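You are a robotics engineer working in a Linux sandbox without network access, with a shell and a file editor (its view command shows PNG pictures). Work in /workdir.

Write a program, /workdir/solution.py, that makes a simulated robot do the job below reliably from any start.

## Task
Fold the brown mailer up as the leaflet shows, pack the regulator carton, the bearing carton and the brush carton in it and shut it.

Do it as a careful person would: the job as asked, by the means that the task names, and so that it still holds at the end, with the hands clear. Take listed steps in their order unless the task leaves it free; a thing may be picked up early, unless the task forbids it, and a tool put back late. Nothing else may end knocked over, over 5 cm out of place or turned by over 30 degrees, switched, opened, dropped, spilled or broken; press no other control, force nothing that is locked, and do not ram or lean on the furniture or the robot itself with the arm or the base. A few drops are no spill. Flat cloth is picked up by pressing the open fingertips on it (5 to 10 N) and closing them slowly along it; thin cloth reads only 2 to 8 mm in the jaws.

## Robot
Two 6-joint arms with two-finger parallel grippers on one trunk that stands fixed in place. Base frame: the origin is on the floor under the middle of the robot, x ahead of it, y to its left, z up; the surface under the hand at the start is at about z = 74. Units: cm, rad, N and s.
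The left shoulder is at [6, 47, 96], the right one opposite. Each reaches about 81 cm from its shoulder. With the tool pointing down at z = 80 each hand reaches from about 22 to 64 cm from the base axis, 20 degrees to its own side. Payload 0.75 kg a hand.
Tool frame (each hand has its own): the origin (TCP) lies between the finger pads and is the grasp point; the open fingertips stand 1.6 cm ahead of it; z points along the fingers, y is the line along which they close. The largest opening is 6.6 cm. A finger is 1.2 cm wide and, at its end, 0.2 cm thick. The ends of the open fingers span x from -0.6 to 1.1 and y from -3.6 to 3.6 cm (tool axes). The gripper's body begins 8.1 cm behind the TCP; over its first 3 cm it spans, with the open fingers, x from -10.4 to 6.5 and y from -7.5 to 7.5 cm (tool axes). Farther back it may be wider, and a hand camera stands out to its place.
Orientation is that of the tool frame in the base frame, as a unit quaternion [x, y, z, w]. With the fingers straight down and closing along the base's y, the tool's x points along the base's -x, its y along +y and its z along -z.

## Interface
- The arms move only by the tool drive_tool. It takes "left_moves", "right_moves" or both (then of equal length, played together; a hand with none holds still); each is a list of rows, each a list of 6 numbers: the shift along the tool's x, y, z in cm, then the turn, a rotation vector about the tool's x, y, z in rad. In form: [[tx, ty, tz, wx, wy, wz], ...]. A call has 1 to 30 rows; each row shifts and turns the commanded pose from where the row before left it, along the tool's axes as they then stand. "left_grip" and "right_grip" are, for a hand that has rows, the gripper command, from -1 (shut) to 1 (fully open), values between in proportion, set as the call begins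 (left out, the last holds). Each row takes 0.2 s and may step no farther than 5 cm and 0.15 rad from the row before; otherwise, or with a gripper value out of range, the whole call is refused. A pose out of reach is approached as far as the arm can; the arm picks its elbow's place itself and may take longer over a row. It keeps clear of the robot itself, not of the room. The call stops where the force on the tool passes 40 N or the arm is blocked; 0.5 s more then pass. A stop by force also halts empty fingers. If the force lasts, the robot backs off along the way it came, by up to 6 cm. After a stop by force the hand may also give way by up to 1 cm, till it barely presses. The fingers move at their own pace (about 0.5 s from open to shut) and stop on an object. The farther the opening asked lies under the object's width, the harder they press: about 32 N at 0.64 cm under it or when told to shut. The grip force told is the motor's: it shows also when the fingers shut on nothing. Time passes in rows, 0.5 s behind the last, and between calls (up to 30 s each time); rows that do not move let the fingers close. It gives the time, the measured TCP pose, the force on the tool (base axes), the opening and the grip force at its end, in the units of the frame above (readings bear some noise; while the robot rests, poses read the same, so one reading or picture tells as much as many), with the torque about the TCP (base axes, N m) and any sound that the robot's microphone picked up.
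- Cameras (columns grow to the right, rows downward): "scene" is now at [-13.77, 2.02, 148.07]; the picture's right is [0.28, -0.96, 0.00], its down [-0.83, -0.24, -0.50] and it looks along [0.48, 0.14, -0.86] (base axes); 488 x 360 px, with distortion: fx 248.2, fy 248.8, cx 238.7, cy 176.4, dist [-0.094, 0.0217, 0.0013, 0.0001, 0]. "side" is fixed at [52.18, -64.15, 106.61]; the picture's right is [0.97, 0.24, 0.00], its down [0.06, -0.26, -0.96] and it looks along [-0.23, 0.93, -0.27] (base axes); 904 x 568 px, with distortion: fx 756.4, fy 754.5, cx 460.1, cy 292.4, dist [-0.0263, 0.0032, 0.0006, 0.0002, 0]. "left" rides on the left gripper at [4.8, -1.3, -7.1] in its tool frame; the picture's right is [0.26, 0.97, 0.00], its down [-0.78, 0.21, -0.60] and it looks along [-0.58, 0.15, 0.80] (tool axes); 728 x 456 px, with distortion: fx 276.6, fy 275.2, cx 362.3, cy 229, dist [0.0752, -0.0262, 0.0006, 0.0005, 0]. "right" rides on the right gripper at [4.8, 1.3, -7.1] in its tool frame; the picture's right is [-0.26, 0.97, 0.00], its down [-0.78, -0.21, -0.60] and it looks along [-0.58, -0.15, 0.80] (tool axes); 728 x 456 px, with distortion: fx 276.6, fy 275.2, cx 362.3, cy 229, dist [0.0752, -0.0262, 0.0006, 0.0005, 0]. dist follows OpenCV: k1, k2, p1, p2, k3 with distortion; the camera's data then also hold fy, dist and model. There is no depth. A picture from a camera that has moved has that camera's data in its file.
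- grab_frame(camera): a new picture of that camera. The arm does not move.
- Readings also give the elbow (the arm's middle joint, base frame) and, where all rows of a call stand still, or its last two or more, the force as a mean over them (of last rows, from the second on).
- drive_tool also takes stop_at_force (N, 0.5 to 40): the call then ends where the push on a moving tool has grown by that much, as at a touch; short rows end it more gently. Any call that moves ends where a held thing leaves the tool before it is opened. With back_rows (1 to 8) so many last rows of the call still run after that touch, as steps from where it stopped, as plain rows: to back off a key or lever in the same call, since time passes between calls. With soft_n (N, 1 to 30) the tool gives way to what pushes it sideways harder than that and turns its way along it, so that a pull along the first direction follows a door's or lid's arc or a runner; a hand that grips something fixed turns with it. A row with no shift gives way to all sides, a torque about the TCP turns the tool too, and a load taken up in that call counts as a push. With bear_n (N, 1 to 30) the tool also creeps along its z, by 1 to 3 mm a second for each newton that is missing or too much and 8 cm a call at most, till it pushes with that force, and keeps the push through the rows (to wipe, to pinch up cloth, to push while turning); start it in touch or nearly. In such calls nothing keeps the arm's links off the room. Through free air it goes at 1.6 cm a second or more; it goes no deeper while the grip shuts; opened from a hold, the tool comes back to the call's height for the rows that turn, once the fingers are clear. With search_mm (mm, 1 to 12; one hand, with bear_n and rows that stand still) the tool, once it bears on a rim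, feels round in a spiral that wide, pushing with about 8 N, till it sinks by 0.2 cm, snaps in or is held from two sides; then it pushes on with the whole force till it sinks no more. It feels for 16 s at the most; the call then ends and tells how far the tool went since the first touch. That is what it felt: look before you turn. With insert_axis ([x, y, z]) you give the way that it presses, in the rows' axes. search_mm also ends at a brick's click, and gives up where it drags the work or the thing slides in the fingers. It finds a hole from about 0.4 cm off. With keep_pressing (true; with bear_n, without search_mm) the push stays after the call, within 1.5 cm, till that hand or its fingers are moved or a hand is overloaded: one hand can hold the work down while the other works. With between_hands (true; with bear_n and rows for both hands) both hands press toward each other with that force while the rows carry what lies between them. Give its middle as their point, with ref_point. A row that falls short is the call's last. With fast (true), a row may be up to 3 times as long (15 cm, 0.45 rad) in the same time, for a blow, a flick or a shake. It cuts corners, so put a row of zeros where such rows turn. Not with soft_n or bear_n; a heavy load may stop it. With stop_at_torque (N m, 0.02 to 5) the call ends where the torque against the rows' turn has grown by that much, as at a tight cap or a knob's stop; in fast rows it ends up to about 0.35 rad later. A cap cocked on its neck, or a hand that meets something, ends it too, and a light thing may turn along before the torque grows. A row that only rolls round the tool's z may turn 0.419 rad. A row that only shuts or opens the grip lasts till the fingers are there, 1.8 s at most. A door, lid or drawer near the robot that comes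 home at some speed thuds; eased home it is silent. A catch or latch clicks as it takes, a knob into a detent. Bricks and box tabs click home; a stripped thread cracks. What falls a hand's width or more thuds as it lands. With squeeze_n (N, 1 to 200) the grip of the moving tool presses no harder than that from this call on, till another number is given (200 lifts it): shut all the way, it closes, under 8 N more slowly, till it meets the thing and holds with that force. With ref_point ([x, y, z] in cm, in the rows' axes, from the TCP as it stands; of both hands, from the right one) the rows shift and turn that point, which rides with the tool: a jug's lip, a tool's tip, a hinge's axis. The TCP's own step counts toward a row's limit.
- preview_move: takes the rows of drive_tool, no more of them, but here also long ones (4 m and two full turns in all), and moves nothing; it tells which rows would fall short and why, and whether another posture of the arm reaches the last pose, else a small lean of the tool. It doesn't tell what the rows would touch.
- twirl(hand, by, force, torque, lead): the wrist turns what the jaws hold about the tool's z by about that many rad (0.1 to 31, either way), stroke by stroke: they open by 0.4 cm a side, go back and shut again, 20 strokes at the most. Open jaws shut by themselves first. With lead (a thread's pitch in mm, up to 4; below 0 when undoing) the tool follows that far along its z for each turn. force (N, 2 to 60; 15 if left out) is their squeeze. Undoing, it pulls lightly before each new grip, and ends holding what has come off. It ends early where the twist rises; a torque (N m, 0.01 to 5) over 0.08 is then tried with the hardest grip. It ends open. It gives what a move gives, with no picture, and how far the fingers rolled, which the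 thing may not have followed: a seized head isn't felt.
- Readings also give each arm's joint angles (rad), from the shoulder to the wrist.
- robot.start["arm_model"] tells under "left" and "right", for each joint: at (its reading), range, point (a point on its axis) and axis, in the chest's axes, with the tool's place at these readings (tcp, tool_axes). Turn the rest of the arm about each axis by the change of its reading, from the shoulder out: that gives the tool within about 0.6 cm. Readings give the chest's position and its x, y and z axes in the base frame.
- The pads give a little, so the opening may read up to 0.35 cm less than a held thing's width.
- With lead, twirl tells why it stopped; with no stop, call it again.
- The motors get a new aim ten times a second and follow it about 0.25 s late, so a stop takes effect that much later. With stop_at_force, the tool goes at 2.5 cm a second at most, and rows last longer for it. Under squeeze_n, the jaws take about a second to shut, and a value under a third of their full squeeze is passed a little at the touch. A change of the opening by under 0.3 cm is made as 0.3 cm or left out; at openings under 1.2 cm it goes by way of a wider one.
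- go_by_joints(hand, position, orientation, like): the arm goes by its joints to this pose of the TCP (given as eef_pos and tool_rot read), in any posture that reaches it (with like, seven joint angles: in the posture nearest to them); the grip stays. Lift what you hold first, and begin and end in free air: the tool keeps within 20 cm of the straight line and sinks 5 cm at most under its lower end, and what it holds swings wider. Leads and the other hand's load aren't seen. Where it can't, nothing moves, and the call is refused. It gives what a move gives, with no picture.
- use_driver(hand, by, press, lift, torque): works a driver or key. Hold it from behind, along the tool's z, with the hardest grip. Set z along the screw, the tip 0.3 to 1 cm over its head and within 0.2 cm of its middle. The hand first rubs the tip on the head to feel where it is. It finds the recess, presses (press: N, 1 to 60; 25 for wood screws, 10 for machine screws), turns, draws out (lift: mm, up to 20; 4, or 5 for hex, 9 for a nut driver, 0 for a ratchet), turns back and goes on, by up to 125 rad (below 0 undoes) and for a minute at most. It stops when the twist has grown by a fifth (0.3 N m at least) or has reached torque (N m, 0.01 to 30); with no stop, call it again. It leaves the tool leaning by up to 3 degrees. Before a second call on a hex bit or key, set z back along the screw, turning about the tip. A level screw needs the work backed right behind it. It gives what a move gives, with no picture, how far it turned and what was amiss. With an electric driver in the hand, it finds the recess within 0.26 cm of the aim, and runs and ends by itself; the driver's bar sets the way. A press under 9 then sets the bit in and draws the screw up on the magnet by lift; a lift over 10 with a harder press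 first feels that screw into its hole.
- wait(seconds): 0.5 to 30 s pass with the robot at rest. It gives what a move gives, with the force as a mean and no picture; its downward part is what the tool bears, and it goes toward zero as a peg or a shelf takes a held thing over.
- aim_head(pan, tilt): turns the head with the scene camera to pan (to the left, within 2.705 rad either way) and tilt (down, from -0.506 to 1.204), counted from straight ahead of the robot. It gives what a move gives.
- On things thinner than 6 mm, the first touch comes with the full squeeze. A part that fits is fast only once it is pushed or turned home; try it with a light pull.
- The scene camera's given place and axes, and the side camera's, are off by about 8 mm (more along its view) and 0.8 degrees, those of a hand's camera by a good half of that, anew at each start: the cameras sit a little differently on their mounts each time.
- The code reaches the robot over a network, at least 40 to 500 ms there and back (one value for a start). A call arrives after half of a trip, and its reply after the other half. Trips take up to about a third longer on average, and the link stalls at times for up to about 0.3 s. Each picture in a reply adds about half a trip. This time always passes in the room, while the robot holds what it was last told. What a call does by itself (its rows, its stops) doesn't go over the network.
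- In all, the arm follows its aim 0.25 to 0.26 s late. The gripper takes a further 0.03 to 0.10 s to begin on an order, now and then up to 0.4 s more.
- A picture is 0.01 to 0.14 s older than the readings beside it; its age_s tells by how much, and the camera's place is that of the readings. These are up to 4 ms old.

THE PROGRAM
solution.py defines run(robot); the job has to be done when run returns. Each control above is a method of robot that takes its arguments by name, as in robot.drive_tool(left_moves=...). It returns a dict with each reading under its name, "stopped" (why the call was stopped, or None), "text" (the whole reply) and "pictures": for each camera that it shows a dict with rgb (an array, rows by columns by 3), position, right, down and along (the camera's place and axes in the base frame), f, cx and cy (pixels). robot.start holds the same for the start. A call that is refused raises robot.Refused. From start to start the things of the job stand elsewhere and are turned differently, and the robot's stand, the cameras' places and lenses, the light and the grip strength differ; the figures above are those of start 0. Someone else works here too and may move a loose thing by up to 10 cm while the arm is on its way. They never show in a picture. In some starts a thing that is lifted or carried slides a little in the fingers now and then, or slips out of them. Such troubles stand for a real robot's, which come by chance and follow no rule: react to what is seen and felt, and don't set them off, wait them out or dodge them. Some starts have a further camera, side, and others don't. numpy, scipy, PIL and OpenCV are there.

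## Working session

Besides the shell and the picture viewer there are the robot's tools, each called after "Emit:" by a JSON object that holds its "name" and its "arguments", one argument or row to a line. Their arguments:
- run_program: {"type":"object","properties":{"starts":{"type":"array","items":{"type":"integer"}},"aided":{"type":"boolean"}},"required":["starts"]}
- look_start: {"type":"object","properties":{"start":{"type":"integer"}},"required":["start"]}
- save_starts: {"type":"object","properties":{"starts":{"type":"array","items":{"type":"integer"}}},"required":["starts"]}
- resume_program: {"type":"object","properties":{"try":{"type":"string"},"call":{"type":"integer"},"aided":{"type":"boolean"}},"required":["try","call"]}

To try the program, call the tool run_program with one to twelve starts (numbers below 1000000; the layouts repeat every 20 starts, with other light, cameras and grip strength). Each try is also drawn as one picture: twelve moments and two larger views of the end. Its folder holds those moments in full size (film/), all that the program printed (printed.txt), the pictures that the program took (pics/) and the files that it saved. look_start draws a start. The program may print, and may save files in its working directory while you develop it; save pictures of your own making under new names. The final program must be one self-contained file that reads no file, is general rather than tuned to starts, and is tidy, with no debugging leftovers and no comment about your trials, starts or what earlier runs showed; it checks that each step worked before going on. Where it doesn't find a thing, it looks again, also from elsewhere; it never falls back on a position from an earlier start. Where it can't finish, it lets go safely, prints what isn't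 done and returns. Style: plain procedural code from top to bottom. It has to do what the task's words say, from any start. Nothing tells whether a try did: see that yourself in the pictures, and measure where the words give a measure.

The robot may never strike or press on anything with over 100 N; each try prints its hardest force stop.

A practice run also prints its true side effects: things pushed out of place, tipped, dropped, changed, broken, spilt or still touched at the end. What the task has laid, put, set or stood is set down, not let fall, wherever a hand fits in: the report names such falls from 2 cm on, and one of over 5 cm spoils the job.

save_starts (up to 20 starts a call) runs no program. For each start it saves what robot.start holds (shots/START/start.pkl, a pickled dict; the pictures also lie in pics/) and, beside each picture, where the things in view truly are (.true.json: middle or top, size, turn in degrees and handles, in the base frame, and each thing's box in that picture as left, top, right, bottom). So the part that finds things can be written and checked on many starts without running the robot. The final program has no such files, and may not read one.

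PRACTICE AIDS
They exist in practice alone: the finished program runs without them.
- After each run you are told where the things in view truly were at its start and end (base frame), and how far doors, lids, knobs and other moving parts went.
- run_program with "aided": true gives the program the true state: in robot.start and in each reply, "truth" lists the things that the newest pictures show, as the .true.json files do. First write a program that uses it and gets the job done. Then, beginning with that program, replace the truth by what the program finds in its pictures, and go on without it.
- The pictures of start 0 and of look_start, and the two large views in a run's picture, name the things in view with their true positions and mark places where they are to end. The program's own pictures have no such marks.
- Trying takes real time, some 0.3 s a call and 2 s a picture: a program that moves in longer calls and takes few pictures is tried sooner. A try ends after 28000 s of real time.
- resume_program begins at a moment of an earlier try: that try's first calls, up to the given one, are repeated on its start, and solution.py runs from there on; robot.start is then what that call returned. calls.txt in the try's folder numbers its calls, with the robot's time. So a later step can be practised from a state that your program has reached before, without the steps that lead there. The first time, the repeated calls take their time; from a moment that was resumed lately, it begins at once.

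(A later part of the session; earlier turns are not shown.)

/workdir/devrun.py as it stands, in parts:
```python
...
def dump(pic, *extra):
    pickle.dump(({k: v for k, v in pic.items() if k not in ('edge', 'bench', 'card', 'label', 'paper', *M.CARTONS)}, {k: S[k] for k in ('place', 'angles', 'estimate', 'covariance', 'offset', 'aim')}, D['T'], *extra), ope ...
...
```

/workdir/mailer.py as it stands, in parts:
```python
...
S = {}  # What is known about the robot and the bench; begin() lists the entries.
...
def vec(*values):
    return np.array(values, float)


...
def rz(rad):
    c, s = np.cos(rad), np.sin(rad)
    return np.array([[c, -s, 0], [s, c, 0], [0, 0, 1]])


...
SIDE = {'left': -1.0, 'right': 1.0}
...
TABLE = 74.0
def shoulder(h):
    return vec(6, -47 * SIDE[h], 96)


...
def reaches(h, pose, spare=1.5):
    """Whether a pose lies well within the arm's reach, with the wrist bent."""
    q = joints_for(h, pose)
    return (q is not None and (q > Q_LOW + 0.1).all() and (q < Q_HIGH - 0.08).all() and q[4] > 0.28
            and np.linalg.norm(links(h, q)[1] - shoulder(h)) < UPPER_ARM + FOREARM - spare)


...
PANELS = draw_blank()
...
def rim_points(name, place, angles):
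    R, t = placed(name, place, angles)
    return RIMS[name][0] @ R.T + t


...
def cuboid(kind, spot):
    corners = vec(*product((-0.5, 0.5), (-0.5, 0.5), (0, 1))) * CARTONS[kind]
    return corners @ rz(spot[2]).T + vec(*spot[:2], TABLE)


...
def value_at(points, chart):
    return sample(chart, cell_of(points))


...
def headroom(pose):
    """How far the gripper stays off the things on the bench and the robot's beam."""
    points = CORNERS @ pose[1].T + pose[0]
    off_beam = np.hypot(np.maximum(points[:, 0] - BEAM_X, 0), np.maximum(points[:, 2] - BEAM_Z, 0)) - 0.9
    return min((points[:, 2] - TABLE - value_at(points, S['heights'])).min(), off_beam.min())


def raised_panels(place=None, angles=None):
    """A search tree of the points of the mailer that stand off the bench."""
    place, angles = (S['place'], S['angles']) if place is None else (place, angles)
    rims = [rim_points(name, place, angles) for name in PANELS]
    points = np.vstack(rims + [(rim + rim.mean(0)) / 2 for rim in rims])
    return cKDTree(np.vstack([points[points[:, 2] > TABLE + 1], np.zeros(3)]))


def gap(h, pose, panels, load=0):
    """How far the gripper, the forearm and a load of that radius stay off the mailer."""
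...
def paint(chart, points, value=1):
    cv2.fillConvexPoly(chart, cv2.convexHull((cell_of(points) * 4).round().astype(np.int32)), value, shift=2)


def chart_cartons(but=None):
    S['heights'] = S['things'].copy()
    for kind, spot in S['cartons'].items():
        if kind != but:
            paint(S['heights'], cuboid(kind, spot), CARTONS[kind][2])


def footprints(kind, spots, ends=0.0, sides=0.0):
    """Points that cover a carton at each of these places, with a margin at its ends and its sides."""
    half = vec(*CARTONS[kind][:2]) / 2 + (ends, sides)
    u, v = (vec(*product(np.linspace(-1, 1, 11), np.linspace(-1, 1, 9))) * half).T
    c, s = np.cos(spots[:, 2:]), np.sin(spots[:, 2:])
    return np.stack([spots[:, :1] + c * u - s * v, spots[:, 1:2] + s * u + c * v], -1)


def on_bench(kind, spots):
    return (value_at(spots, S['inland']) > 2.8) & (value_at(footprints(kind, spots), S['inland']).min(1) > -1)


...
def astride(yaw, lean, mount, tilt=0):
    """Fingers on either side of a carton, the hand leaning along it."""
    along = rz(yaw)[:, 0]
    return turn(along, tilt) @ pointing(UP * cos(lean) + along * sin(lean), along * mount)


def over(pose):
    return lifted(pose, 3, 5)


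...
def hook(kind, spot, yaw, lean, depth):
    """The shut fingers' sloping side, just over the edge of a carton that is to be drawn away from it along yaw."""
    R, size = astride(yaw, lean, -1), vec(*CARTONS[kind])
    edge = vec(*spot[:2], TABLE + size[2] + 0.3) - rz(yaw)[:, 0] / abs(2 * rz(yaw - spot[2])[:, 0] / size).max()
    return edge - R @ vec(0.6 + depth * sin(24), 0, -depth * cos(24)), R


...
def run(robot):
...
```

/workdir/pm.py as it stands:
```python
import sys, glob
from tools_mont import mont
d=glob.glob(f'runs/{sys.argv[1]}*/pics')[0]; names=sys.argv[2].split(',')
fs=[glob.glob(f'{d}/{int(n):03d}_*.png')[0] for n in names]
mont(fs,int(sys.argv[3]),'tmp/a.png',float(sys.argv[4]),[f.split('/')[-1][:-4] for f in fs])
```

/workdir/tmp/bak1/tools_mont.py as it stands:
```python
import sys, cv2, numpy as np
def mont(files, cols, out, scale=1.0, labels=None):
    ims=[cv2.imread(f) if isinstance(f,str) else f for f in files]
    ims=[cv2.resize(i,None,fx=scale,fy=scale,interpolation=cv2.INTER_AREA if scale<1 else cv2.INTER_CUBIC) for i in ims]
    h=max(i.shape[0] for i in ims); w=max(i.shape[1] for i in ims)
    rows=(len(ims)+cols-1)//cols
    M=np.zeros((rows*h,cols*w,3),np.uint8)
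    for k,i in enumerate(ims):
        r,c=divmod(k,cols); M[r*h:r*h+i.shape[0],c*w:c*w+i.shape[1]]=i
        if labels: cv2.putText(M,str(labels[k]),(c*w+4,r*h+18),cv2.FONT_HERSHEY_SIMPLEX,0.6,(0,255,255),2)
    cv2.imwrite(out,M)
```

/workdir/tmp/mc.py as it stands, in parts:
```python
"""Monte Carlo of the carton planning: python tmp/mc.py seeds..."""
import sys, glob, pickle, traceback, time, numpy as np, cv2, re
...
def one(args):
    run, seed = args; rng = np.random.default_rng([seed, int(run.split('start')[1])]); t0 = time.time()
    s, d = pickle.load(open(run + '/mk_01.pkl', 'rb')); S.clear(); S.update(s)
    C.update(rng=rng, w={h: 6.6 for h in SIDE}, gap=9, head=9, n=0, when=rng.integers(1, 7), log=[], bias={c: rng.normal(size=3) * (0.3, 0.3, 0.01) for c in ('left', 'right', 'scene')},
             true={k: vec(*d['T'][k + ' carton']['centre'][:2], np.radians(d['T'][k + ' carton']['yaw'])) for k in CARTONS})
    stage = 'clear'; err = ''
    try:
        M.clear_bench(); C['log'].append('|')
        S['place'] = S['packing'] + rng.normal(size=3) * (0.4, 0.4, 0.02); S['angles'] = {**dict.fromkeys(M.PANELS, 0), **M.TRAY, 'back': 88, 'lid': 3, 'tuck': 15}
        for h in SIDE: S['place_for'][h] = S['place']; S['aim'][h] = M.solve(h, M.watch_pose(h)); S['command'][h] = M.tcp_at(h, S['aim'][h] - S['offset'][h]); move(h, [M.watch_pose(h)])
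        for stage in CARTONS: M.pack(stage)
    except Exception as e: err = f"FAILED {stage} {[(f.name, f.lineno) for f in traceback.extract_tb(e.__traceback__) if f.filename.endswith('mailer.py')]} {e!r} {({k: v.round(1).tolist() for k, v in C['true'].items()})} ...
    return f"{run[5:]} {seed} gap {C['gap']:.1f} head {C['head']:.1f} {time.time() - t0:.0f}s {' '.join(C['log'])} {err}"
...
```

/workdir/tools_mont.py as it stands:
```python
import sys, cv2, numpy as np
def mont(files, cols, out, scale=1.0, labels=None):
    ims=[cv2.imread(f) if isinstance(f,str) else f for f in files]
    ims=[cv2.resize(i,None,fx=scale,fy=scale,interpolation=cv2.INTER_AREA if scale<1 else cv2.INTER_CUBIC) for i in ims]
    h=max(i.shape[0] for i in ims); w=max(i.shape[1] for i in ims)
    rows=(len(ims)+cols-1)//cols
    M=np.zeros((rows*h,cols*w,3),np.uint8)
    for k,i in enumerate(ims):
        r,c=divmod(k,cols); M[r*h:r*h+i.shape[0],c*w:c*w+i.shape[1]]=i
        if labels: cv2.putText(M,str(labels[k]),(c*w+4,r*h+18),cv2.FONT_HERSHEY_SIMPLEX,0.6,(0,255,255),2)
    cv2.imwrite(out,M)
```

View /workdir/runs/085_start156/film.png

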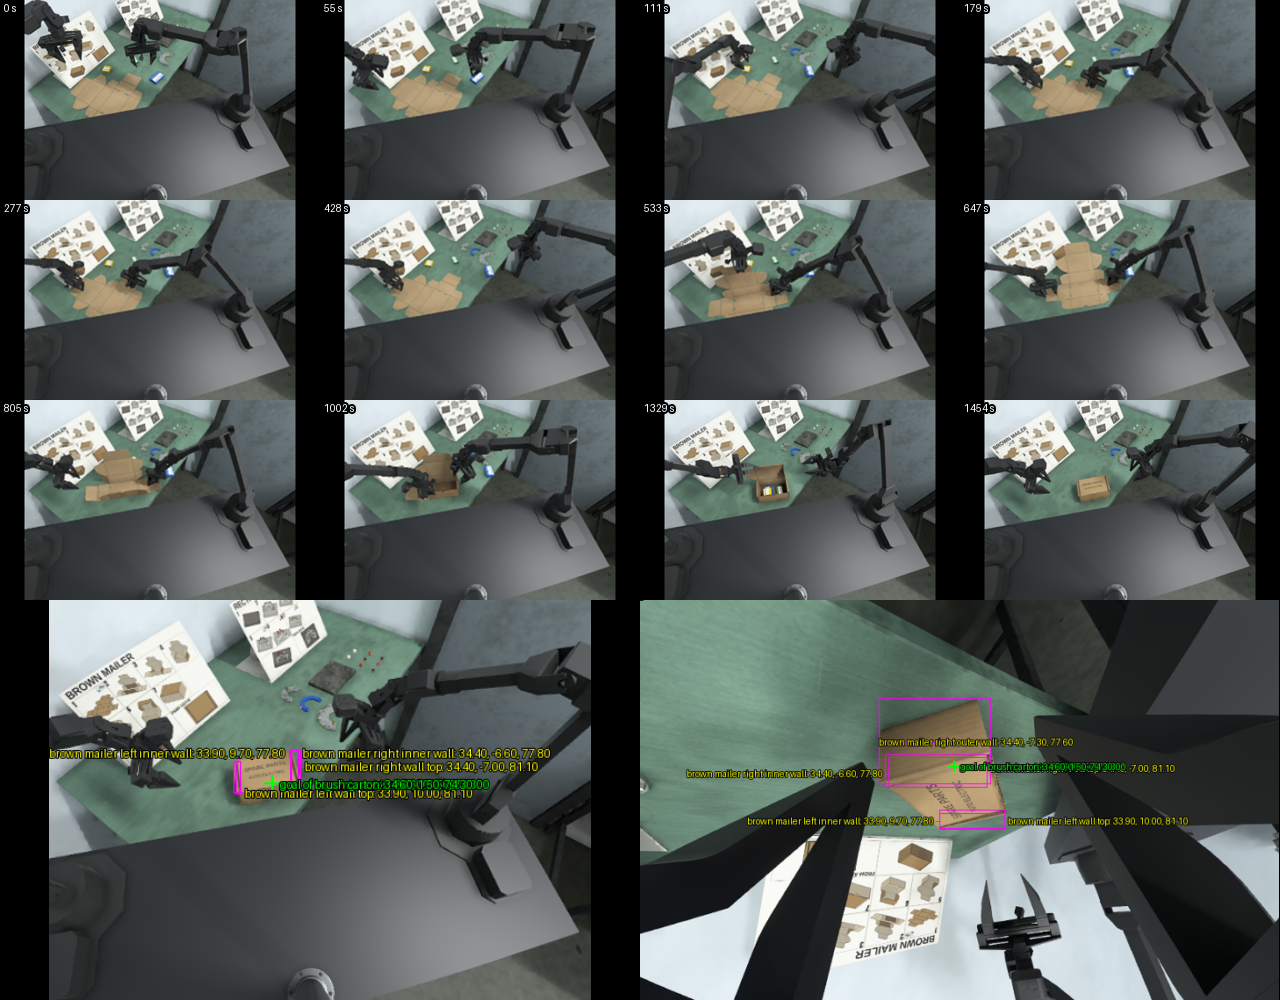

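```bash
cd /workdir; ls runs/085_start156/pics | grep png | tr '\n' ' '; echo; ls runs/085_start143/pics | grep png | tr '\n' ' '; echo; sed -n 1290,1395p mailer.py; sed -n 1429,1533p mailer.py
```

```text
000_left.png 000_right.png 000_scene.png 000_side.png 004_scene.png 006_left.png 009_left.png 012_left.png 014_left.png 017_left.png 021_right.png 023_right.png 026_right.png 028_right.png 031_right.png 034_scene.png 035_scene.png 036_scene.png 037_scene.png 041_right.png 045_right.png 064_left.png 068_left.png 092_left.png 108_left.png 148_left.png 187_left.png 226_left.png 264_left.png 303_left.png 343_scene.png 344_scene.png 345_scene.png 346_scene.png 352_left.png 367_left.png 379_scene.png 381_right.png 405_scene.png 407_left.png 413_right.png 440_right.png 442_right.png 449_left.png 475_left.png 478_left.png 495_left.png 510_left.png 531_left.png 543_left.png 552_right.png 565_right.png 567_right.png 584_right.png 609_right.png 619_left.png 630_left.png 654_left.png 662_right.png 664_left.png 667_right.png 670_right.png 685_right.png 688_right.png 692_left.png 695_left.png 711_left.png 714_left.png 717_right.png 720_right.png 738_right.png 741_right.png 744_right.png 747_left.png 765_scene.png 782_scene.png 788_right.png 791_left.png 820_right.png 
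000_left.png 000_right.png 000_scene.png 000_side.png 004_scene.png 006_left.png 009_left.png 012_left.png 014_left.png 017_left.png 021_right.png 023_right.png 026_right.png 028_right.png 031_right.png 033_scene.png 034_scene.png 035_scene.png 036_scene.png 040_right.png 044_right.png 068_left.png 085_left.png 125_left.png 166_left.png 194_left.png 219_left.png 232_scene.png 234_right.png 259_scene.png 261_left.png 267_right.png 282_right.png 284_right.png 292_left.png 307_left.png 309_left.png 327_left.png 344_left.png 365_left.png 378_left.png 387_right.png 400_right.png 402_right.png 420_right.png 445_right.png 455_left.png 467_left.png 491_left.png 498_right.png 500_left.png 503_right.png 506_right.png 522_right.png 525_right.png 527_right.png 530_right.png 541_right.png 544_right.png 546_scene.png 548_right.png 551_right.png 554_right.png 570_right.png 574_right.png 578_left.png 581_left.png 600_left.png 603_left.png 606_right.png 609_left.png 627_scene.png 644_scene.png 650_right.png 653_left.png 682_right.png 
            return True
    lift_off(h, 1.2)
    return False


def rock(h, panel, spare):
    """Clamp a flat panel between a finger on it by its hinge and one at its edge, and tip it up.

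    The crease then keeps it a little off the bench. The clamp holds only close to the hinge, so
    this gives back a better spare for another try, from the edge that the fingers have felt.
    """
    edge, out, length, _, _ = EDGES[panel]
    for spare in spare + vec(0, 0.4, 0.8):
        if straddle(h, panel, spare):
            break
    else:
        return spare - 0.8
    move(h, [aim(h)] * 3, SHUT, squeeze_n=16)
    stance, span = local_pose(h), width(h)
    if span > 4.5:
        hinge = stance[0] + out * (span / 2 - length)
        move(h, [at(*swung(stance, hinge, np.cross(out, UP), a), -19 * UP - 3 * out) for a in range(4, 49, 4)])
    S['angles'][panel] = 14 if width(h) > max(4.5, span - 0.5) else 4
    move(h, [aim(h)[:2]] * 2 + [lifted(aim(h), 2.5), at(stance[0] + 6 * UP, stance[1])], OPEN, free=True, squeeze_n=200)
    return spare + (span - OPEN + 0.4 if span > 4.5 else 0.3)


def by_inner_wall(h, v, a, r):
    """A pinch on the inner wall, r from its hinge, with that wall raised by a."""
    out = SIDE[h] * U
    hinge = 16.4 * out + vec(0, v, MID_CARD)
    return swung((hinge + r * out, leaning(out, 90, V)), hinge, np.cross(out, UP), a)


def bend_overhang(h):
    """Bend up an inner wall that juts out over the bench's edge, with one finger under it."""
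    s = SIDE[h]
    above, before, level, under = [at(vec(s * u, -3.5, z), leaning(s * U, 62, V))
                                   for u, z in ((25.5, 9), (24.5, 3), (24, 1.2), (20.4, 1.2))]
    goto(h, above, OPEN)
    move(h, [before], free=True)
    move(h, [level, under], step=1)
    move(h, [at(*by_inner_wall(h, -3.5, 28, 4.4))], step=0.5)
    S['angles'][h + '_inner'] = 14 if pinch(h, aim(h)) else 4
    move(h, [at(*by_inner_wall(h, -3.5, a, 4.4)) for a in (35, 42, 50, 50, 42, 35, 28)])
    move(h, [at(*by_inner_wall(h, -3.5, 28, r)) for r in (4.4, 4.4, 4.4, 10)]
         + [at(*by_inner_wall(h, -3.5, 40, 11))], OPEN, free=True)


def pry(h, panel):
    """See to it that the front wall or an inner wall stands off the bench."""
    (edge, out, _, mount, aside), spare = EDGES[panel], SPARE
    for _ in range(6):
        glance(h, {'back': 8, 'lid': 3, 'tuck': 10, panel: 12})
        if S['angles'][panel] > PRIED:
            return
        if panel != 'front' and inland(SIDE[h] * 21.6, -3.5, S['place']) < -1.6:
            bend_overhang(h)
        else:
            goto(h, at(edge - 3 * out + 7 * UP, leaning(out, 0, mount, aside)), OPEN)
            spare = rock(h, panel, spare)
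    raise Stuck(f'the {panel.replace("_", " ")} wall does not come off the bench')


def scoop(h, panel, hinge, R, depth):
    """Get an open finger under a pried panel, push it upright and pinch it depth below its edge."""
    _, out, length, _, _ = EDGES[panel]
    first = S['angles'][panel]
    drop = np.clip(length * sin(first) - 0.6, 0.8, 1.6)

    def by_edge(a, spare):
        return at(hinge + out * (length * cos(a) + spare - OPEN / 2) + UP * max(0.6, length * sin(a) - drop), R)

    goto(h, lifted(by_edge(first, 1.0), 6), OPEN)
    descend(h, by_edge(first, 1.0), (2, 0))
    move(h, [by_edge(a, np.interp(a, (50, 76), (-0.5, 0.2))) for a in np.linspace(first, 76, 9)], step=0.7)
    grip = at(hinge + UP * (length - depth), R)
    move(h, [at(hinge + UP * (length - drop - 0.3), R), grip], 2.4, step=0.7)
    if pinch(h, grip, 4):
        return True
    move(h, [tip(h)] * 3 + [lifted(tip(h), 5)], OPEN, free=True)
    return False


# ---------------------------------------------------------------- bringing the blank into place

def hold_down(h, u, v, R, force=32):
    move(h, [at(vec(u, v, 3), R), at(vec(u, v, 1.2), R)], SHUT, free=True)
    move(h, [at(vec(u, v, 0.5), R, -8 * UP)], step=0.4)
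    press(h, -force * UP)


def steady(h):
    """Hold the flat blank down at the best of the points that the hand reaches."""
    points = [(14, -3), (14, 3), (6, -3), (6, 3), (0, -3), (3, -10), (-2, -10)]
    ways = product(points, (15, 25, 32, 38, 44), (0, 20, -20, 40, -40), (90, 60, 120, 30, 0))
    for (u, v), tilt, aside, roll in sorted(ways, key=lambda way: 12 * points.index(way[0]) + way[1] + abs(way[2]) / 4):
        p = at(vec(u, v, 0.3), np.eye(3))[0]
        away = turn(UP, aside) @ unit((p - shoulder(h)) * (1, 1, 0))
        R = pointing(UP * cos(tilt) - away * sin(tilt), away) @ rz(np.radians(roll))
        if (reaches(h, (p, R), 2.5) and headroom((p, R)) > 0.8
                and value_at(p + 2 * vec(U, -U, V, -V), S['heights']).max() < 1):
            goto(h, lifted((p, R), 8.7), SHUT)
            hold_down(h, u, v, rz(S['place'][2]).T @ R, 28)
            return
    raise Stuck('there is no place to hold the blank down')
def tuck_in_reach():
    return all(reaches('left', at(p, leaning(V, 0, U)), 2) for p in (vec(-2, 27, 0), vec(4.3, 27.3, 1)))


def by_tuck(a, u, lean, length=TUCK_V - WALL_V, r=3.1):
    """A pinch on the tuck flap from above, with back wall and lid raised together by a."""
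    hinge = vec(u, WALL_V + length * cos(a), MID_CARD + length * sin(a))
    return hinge + r * vec(0, -sin(lean), cos(lean)), turn(U, lean) @ leaning(V, 0, U)


def take_flat_tuck():
    """Pry the tuck flap up and pinch it with the left hand, while the right one holds the blank."""
    before, spare, taken = S['place'], SPARE, False
    steady('right')
    for _ in range(7):
        glance('left', {'tuck': 12}, pose=(EDGES['tuck'][0] + vec(0, -3, 9), leaning(V, 5, U)))
        if np.linalg.norm(S['place'] - before) > 3:
            break
        if S['angles']['tuck'] < PRIED:
            spare = rock('left', 'tuck', spare)
            continue
        taken = scoop('left', 'tuck', vec(4.3, TUCK_V, MID_CARD), leaning(V, 0, U), 3.7)
        if taken:
            break
    lift_off('right', 6)
    goto('right', parked('right'))
    return taken


def fetch_blank():
    """Draw the blank to the robot by its tuck flap and keep hold of that."""
    h = 'left'
    for _ in range(4):
        drag(HANDY, tuck_in_reach)
        if take_flat_tuck():
            move(h, [at(*by_tuck(15, 4.3, 5))], step=1)
            haul(h, by_tuck(15, 4.3, 5), [vec(*NEAR[:2], S['place'][2]), NEAR], 0)
            if pinches_card(h):
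                S['angles'].update(back=8, lid=6, tuck=80)
                return
            S['angles']['tuck'] = 30
            move(h, [tip(h)] * 3 + [lifted(tip(h), 8)], OPEN, free=True)
        goto(h, parked(h), OPEN)
        clear_bench()
    raise Stuck('the tuck flap cannot be taken')


def place_blank():
    """Raise the back wall by the tuck flap, then slide the blank to the folding place.

    A pull along the lid keeps it straight, so that only the back wall's crease gives.
    """
    h, holder = 'left', 'right'
    sight('scene', {'back': 4, 'lid': 6}, skip=('tuck',))
    goto(holder, at(vec(19, 0, 9), tool(holder, 0, 42)), OPEN)
    sight(holder, {'back': 4, 'lid': 6}, skip=('tuck',))
    hold_down(holder, 13.5, 1.5, tool(holder, 0, 42))
    u, lean = local_tip(h)[0], 5
    for a, new_lean, pull in ([(a, 0, 4) for a in range(26, 104, 11)]
                              + [(114, 9, 4), (125, 20, 4), (105, 8, 3), (85, 10, 2), (75, 18, 2), (66, 24, 0)]):
        length, lean = np.linalg.norm(local_tip(h)[1:] - by_tuck(0, 0, lean, 0)[0][1:]), new_lean
        move(h, [at(*by_tuck(a, u, lean, length), pull * vec(0, cos(a), sin(a)))], step=1.5)
    lift_off(holder, 8)
    goto(holder, (vec(*S['folding'][:2], 91) - (2, 21, 0), SQUARE @ tool(holder, 0, 28, 90)), OPEN)
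    if pinches_card(h):
        haul(h, by_tuck(66, u, 26, length), [S['folding'] + (0.6, 0, 0)], 0.2)  # the lid gives a little
    move(h, [aim(h)] * 3 + [at(*by_tuck(66, u, 28, length, 8.5))], OPEN, free=True)
    S['angles'].update(back=52, lid=2, tuck=15)
    goto(h, at(vec(-12, 2, 24), tool(h, 0, 24, 45)))
    loose, doubts = {'back': 8, 'lid': 5, 'tuck': 20}, [{'back': 30}, {'back': 10}]
    if not sight('scene', loose, doubts):
        search(loose, doubts)
    drag(S['folding'], room_all_round)


def room_all_round():
    """Whether the blank lies at the folding place, with room for a gripper between it and the robot's beam."""
    off = S['place'] - S['folding']
    return np.linalg.norm(off * (1.5, 1, 20)) < 3 and S['place'][0] - 25 * abs(off[2]) > BEAM_X + 19


def hold_flat(h, u):
    """Hold the blank down by the side wall on the hand's own side."""
    glance(h, {'back': 6, 'lid': 3, 'tuck': 10})
    goto(h, at(vec(u + SIDE[h], 0, 8), tool(h, 10, 38)))
    hold_down(h, u, 0, tool(h, 10, 38))


def pry_panels():
    """Pry up the panels that are needed later, while all around them still lies flat.

    The right hand then goes on holding the blank down until the left ears are in.
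    """
    hold_flat('left', -13)
    pry('right', 'right_inner')
    hold_flat('right', 14.8)
    lift_off('left', 8)
    pry('left', 'left_inner')
    pry('left', 'front')


# ---------------------------------------------------------------- front and back walls, ears

# A crease springs back by some 65 degrees, so each wall and ear is folded far past upright.
```

```bash
cd /workdir; python pm.py 085_start156 92,108,148,187,226,264,303,343,352 3 0.62
```

```text
(no output)
```

View /workdir/tmp/a.png

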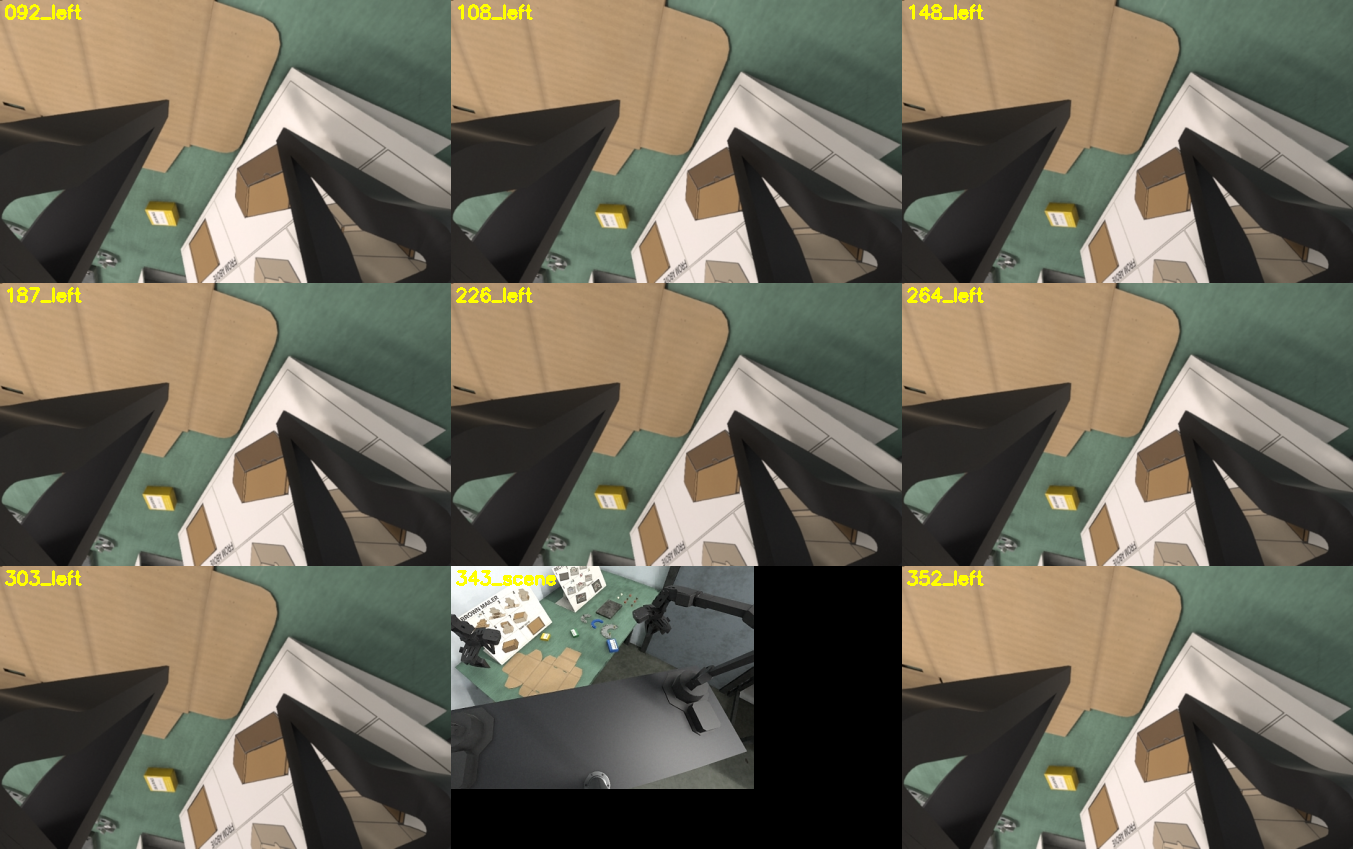

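```bash
cd /workdir; cat devrun.py; cat tmp/wrapper.py; grep -c . tmp/mc.txt; grep FAILED tmp/mc.txt | awk '{split($1,a,"start"); printf "%d:%s ", a[2]%20, $2}'
```

```text
"""Logging wrapper round mailer.py for practice runs."""
import sys, pickle, glob, re, traceback, cv2, numpy as np
sys.path.insert(0, '/workdir')
import mailer as M
from mailer import S
D = dict(calls=0, T={}, views=0, prev={}, last=None, file=None, time=0)
def note(*a):
    print(re.sub(r' +', ' ', ' '.join(str(np.round(x, 2) if isinstance(x, (np.ndarray, float)) else x) for x in a)).replace('[ ', '[').replace(' ]', ']'), file=D['file'], flush=True)
class Spy:
    def __init__(s, robot): s.robot, s.Refused, s.start = robot, robot.Refused, robot.start; s.see(robot.start)
    def see(s, r):
        if 'truth' in r: D['T'].update({t['name'].replace('brown mailer', '').strip(): t for t in r['truth']})
        D['time'] = r.get('time', D['time']); return r
    def __getattr__(s, name):
        def call(**a):
            try: r = getattr(s.robot, name)(**a)
            except s.Refused as e: note('REFUSED', where(), str(e)[:200]); raise
            D['calls'] += 1; return s.see(r)
        return call
def where(skip=('move', 'drive', 'goto', 'descend', 'press', 'lift_off', 'pinch', 'track', 'sight', 'locate', 'reconsider', 'shoot', '<lambda>', '<genexpr>', 'spy')):
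    fs = [f for f in traceback.extract_stack() if f.filename.endswith('mailer.py')]; top = [f for f in fs if f.name not in skip] or fs
    return f'{top[-1].name}:{top[-1].lineno}' if top else ''
def changes(all_=False):
    T = D['T']; out = ''
    if '' not in T: return ''
    m = T['']; p = [*m['centre'], m['yaw'], m['tilt']]
    if all_ or D['last'] is None or (np.abs(np.subtract(p, D['last'])) > (0.25, 0.25, 0.25, 0.9, 1.5)).any(): D['last'] = p; out = f'@{p[0]},{p[1]},{p[2]} {p[3]:.0f}/{p[4]:.0f} '
    for n, t in T.items():
        k = ''.join(w[0] for w in n.split())
        if 'now' in t and (abs(t['now'] - D['prev'].get(k, 0)) > 1.9 or all_ and abs(t['now']) > 1.5): D['prev'][k] = t['now']; out += f"{k}={t['now']:.0f} "
        if n.endswith(' carton') and np.abs(np.subtract(t['centre'], D['prev'].get(n, t['centre']))).max() > 0.4: out += f"{n[:3]}{t['centre']}{t['yaw']:.0f}/{t.get('tilt', 0):.0f} "; D['prev'][n] = t['centre']
        if n.endswith(' carton'): D['prev'].setdefault(n, t['centre'])
    return out
def wrap(name):
    def deco(f):
        g = getattr(M, name); setattr(M, name, lambda *a, **k: f(g, *a, **k))
    return deco
def save(pic, tag, draw):
    D['views'] += 1; im = pic['rgb'][:, :, ::-1].copy(); draw(im, M.lens(pic)[0]); cv2.putText(im, f"{D['views']} {tag} call {D['calls']}", (5, 20), 0, 0.6, (255, 255, 255), 2); cv2.imwrite(f"view_{D['views']:03d}.jpg", im)
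    return D['views']
def dump(pic, *extra):
    pickle.dump(({k: v for k, v in pic.items() if k not in ('edge', 'bench', 'card', 'label', 'paper', *M.CARTONS)}, {k: S[k] for k in ('place', 'angles', 'estimate', 'covariance', 'offset', 'aim')}, D['T'], *extra), open(f"view_{D['views'] + 1:03d}.pkl", 'wb'))
def mailer_lines(im, project):
    for k in M.PANELS: cv2.polylines(im, [(project(M.rim_points(k, S['place'], S['angles'])) * 4).round().astype(np.int32)], True, (255, 255, 0), 1, cv2.LINE_AA, 2)
def instrument():
    @wrap('move')
    def _(f, h, path, *a, **k):
        n = D['calls']; goal = path[-1][0]; ok = f(h, path, *a, **k); r = S['reading']; B = M.rz(S['place'][2])
        extra = [l[:130] for l in r['text'].split('\n') if not re.match(r'stops so far|left_|right_|chest|head|time|(left|right) joints', l)]
        note(D['calls'], where(), h[0], M.local_tip(h).round(1), 'e', ((M.tip(h)[0] - goal) @ B).round(1), 'F', (r[h + '_contact_force'] @ B).round(0).astype(int), 'w', M.width(h), *(('M', (r[h + '_moment'] @ B)[:2]) if 'straddle' in where() else ()), changes(), *extra, *([] if ok else ['STOP']))
        for c in D.get('watch', ()): cv2.imwrite(f"w_{D['calls']:03d}_{c}.jpg", M.shoot(c)['rgb'][..., ::-1])
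        return ok
    @wrap('locate')
    def _(f, pic, loose, *a):
        dump(pic, loose, *a); ok = f(pic, loose, *a); T = D['T'].get(''); p = S['place'] * (1, 1, 57.3)
        note('  view', save(pic, pic['camera'], mailer_lines), where(), pic['camera'], '' if ok else 'REJECTED', f"wrong={100 * M.misfit(pic, M.lens(pic)[0], S['place'], S['angles']):.1f}", p, *[f"{k}={S['angles'][k]:.1f}" for k in loose], *(('err', p - M.vec(*T['centre'][:2], T['yaw'])) if T else ()), changes())
        return ok
    @wrap('reconsider')
    def _(f, pic, doubts):
        if not doubts: return False
        project, old = M.lens(pic)[0], dict(S['angles'])
        def agree(a):
            i = M.silhouette(project, S['place'], a, pic['card'].shape) > 0; return pic['card'][i].sum() - pic['bench'][i].sum()
        base = agree(old); changed = f(pic, doubts)
        note('  doubts', *([save(pic, 'doubt', mailer_lines)] if 'wing' in str(doubts) else []), where(), [round(float(100 * (agree({**old, **d}) / base - 1)), 1) for d in doubts], *(('CHANGED', {k: v for k, v in S['angles'].items() if v != old[k]}) if changed else ()))
        return changed
    @wrap('find_mailer')
    def _(f, pic, span):
        got = f(pic, span); note('  find_mailer', where(), float(got[0]), got[1] is not None and got[1] * (1, 1, 57.3)); return got
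    @wrap('find_carton')
    def _(f, pic, kind, near):
        dump(pic, kind, near); score, spot = f(pic, kind, near); T = D['T'].get(kind + ' carton')
        draw = lambda im, project: spot is None or cv2.polylines(im, [(cv2.convexHull(project(M.cuboid(kind, spot)).astype(np.float32)) * 4).astype(np.int32)], True, (0, 0, 255), 1, cv2.LINE_AA, 2)
        note('  view', save(pic, kind, draw), where(), pic['camera'], kind, float(score), spot is not None and spot * (1, 1, 57.3), 'true', T and (T['centre'], T['yaw'])); return score, spot
    @wrap('seen_in_tray')
    def _(f, h, kind):
        shoot = M.shoot; M.shoot = lambda c: (lambda p: (dump(p), save(p, 'tray', mailer_lines), p)[2])(shoot(c))
        try: area = f(h, kind)
        finally: M.shoot = shoot
        note('  view', D['views'], 'in tray', kind, float(area), changes()); return area
    @wrap('pick')
    def _(f, kind, job):
        note('  pick', kind, *[f'{k}={job[k]}' for k in ('hand', 'lean', 'mount', 'tilt')], job.get('goal')); ok = f(kind, job)
        if not ok: note('PICK FAILED')
        return ok
    @wrap('put')
    def _(f, *a):
        ok = f(*a)
        if not ok: note('CARTON LOST')
        return ok
def mark(n):
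    note('MARK', n, M.STEPS[n - 1][0], '| call', D['calls'], 't', D['time'], changes(True))
    pickle.dump(({k: v for k, v in S.items() if k != 'robot'}, {k: v for k, v in D.items() if k != 'file'}), open(f'mk_{n:02d}.pkl', 'wb'))
def resume(robot):
    key = lambda r: np.r_[r['left_eef_pos'], r['right_eef_pos']]; best = (0.6, None)
    for f in sorted(glob.glob('/workdir/runs/*/mk_*.pkl'), reverse=True):
        s, d = pickle.load(open(f, 'rb')); off = abs(key(s['reading']) - key(robot.start)).max()
        if abs(d['time'] - robot.start['time']) < 2 and off < best[0] - 0.005: best = off, f, s, d
    S.update(best[2]); D.update(best[3]); note('resumed', best[1]); return int(best[1][-6:-4])
def run(robot, until=99, then=None):
    D['file'] = open('log.txt', 'w'); instrument(); robot = Spy(robot); M.begin(robot)
    first = resume(robot) if robot.start['time'] > 1 else 0
    try:
        for n in range(first, min(until, len(M.STEPS))): M.STEPS[n][1](); mark(n + 1)
        if then: then()
    except Exception as e:
        note('FAILED', [(f.name, f.lineno) for f in traceback.extract_tb(e.__traceback__)][1:], repr(e)[:200]); M.let_go()
import sys
sys.path.insert(0, '/workdir')
import devrun
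def run(robot):
    devrun.run(robot)
181
6:1 19:1 5:3 7:5 11:6 18:7 3:8 2:8 11:8 6:9 8:10 6:10 
```

```bash
cd /workdir; python - <<'E'
s=open('tmp/mc.py').read()
s=s.replace("""    except Exception as e: err = f"FAILED""","""    except Exception as e: pickle.dump((dict(S), stage), open(f"tmp/fail_{int(run.split('start')[1]) % 20}_{seed}.pkl", 'wb')); err = f"FAILED""")
open('tmp/mc.py','w').write(s)
E
rm -f tmp/fail_*; OMP_NUM_THREADS=1 python tmp/mc.py 6:1 19:1 5:3 7:5 11:6 18:7 3:8 2:8 11:8 6:9 8:10 6:10 | cut -c1-150
cat > tmp/why.py <<'E'
import sys, glob, pickle, numpy as np, cv2
sys.path.insert(0,'/workdir')
import mailer as M
from mailer import *
from collections import Counter
ims=[]
for f in sorted(glob.glob('tmp/fail_*.pkl')):
    s,kind=pickle.load(open(f,'rb')); S.clear(); S.update(s); spot=S['cartons'][kind]
    chart_cartons(but=kind); panels=raised_panels(); c=Counter()
    for depth, lean, aside, h in product((1.3, 0.5, -0.5),(20, 28, 35, 42, 48, 54), (0, 15, -15, 30, -30, 45, -45), SIDE):
        yaw = np.arctan2(*(shoulder(h)[:2] - spot[:2])[::-1]) + np.radians(aside)
        lane = spot + np.outer((3, 5.5, 8), rz(yaw)[:, 0])
        poses = [(vec(*spot[:2], TABLE + 1.5), astride(yaw, lean, -1)), hook(kind, spot, yaw, lean, depth), hook(kind, lane[-1], yaw, lean - 8, depth)]
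        if not all(reaches(h,p,1.0) for q in poses for p in (q,over(q))): continue
        why=[]
        for i,q in enumerate(poses):
            if min(headroom(p) for p in (q,over(q)))<=0.9: why.append(f'head{i}')
            if min(gap(h,p,panels) for p in (q,over(q)))<=0.8: why.append(f'gap{i}')
        if not on_bench(kind,lane).all(): why.append('bench')
        if value_at(footprints(kind, lane, 0.5, 0.5), S['things']).max() >= 0.5: why.append('lane')
        c[h[0]+' '+'+'.join(why)]+=1
    print(f[9:-4],kind,spot.round(1),[round(np.linalg.norm((spot-shoulder(h))[:2]),1) for h in SIDE],dict(c))
    im=np.dstack([np.clip(S['heights']*40,0,255)]*3).astype(np.uint8); im[S['inland']<0]=(60,0,0); im=im.copy()
    paint(im,cuboid(kind,spot),(0,0,255))
    for n in PANELS: paint(im,rim_points(n,S['place'],S['angles']),(50,120,180))
    im=cv2.resize(im[50:190,50:230][::-1,::-1],None,fx=2,fy=2); cv2.putText(im,f[9:-4],(5,20),0,0.6,(0,255,255),2); ims.append(im)
while len(ims)%4: ims.append(ims[0]*0)
cv2.imwrite('tmp/a.png',np.vstack([np.hstack(ims[i:i+4]) for i in range(0,len(ims),4)]))
E
python tmp/why.py
```

```text
[0, 1, 2, 3, 5, 6, 7, 8, 10, 11, 12, 13, 14, 15, 16, 17, 18, 19]
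084_start139 1 gap 2.9 head 9.0 0s | rake regulator moved regulator to [69.8 -9.7 -0.9] rake regulator FAILED regulator [('pack', 1246), ('rake', 1153
070_start6 1 gap 3.2 head 6.0 3s reg:r0 bru:l22 bea:r22 | reg:r0 bea:r22 moved bearing to [60.6 -0.9 -1.6] rake bearing FAILED bearing [('pack', 1246)
084_start125 3 gap 1.8 head 5.6 3s reg:r0 bea:l0 | reg:r0 bea:l0 bru:l38 moved brush to [68.   6.1  0. ] rake brush FAILED brush [('pack', 1246), ('ra
084_start131 6 gap 2.9 head 5.1 2s reg:r0 bru:l12 | reg:r0 bea:r30 moved bearing to [66.8 -1.5  0.6] rake bearing FAILED bearing [('pack', 1246), ('ra
084_start127 5 gap 1.8 head 5.8 2s reg:r0 bea:l30 | reg:r0 bea:l30 moved bearing to [48.1 -1.8  2. ] rake bearing FAILED bearing [('pack', 1246), ('ra
070_start3 8 gap 2.3 head 5.1 1s reg:r0 | reg:r0 bea:r30 bru:l38 moved brush to [72.6 15.9 -1.1] rake brush FAILED brush [('pack', 1246), ('rake', 115
071_start18 7 gap 0.9 head 6.3 3s reg:r0 bea:l22 bru:l12 | reg:r0 bea:l30 moved bearing to [49.2 -4.2  2.3] rake bearing FAILED bearing [('pack', 1246
073_start22 8 gap 2.5 head 5.6 3s reg:r0 bea:l38 | reg:r0 bea:l30 bru:r38 moved brush to [64.3  5.5 -1.9] rake brush FAILED brush [('pack', 1246), ('r
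084_start131 8 gap 3.3 head 5.1 2s reg:r0 bru:l12 | reg:r0 bea:r30 moved bearing to [62.4  3.5  0.6] rake bearing FAILED bearing [('pack', 1246), ('ra
070_start6 9 gap 1.7 head 6.5 3s reg:r0 bru:l22 moved brush to [58.8  0.8 -1.7] bea:r22 | reg:r0 bea:r22 rake brush FAILED brush [('pack', 1246), ('ra
084_start128 10 gap 2.3 head 5.2 2s reg:r0 bea:l12 | reg:r0 bea:l12 rake brush moved brush to [60.6 -0.4 -2.1] rake brush FAILED brush [('pack', 1246)
070_start6 10 gap 1.7 head 6.4 3s reg:r0 bru:l22 bea:r22 | reg:r0 bea:r22 bru:l30 moved brush to [65.9  6.9  2.4] rake brush FAILED brush [('pack', 12
11_6 bearing [67.  -0.8  0.6] [np.float64(77.5), np.float64(76.5)] {}
11_8 bearing [62.4  3.2  0.5] [np.float64(71.4), np.float64(75.5)] {}
18_7 bearing [49.8 -3.5  2.4] [np.float64(66.8), np.float64(61.7)] {'r gap0+gap1+gap2': 90, 'l gap0+gap1+gap2': 26, 'r head0+gap0+gap1+gap2': 4, 'r head0+gap0+gap1': 2}
19_1 regulator [69.8 -9.4 -0.9] [np.float64(85.1), np.float64(74.1)] {}
2_8 brush [64.8  6.2 -1.8] [np.float64(71.5), np.float64(79.3)] {}
3_8 brush [72.  15.7 -1.1] [np.float64(73.1), np.float64(91.1)] {}
5_3 brush [68.4  5.7  0.1] [np.float64(74.8), np.float64(81.7)] {}
6_1 bearing [60.9 -0.9 -1.6] [np.float64(72.9), np.float64(71.7)] {}
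6_10 brush [65.8  6.7  2.4] [np.float64(72.1), np.float64(80.3)] {}
6_9 brush [58.9  0.6 -1.7] [np.float64(70.4), np.float64(71.2)] {'l gap0+gap1+gap2': 2, 'l gap2': 1}
7_5 bearing [47.7 -1.3  2. ] [np.float64(63.9), np.float64(61.9)] {'r gap0+gap1+gap2': 98, 'l gap0+gap1+gap2': 76}
8_10 brush [60.6 -0.4 -2.1] [np.float64(72.3), np.float64(71.7)] {}
```

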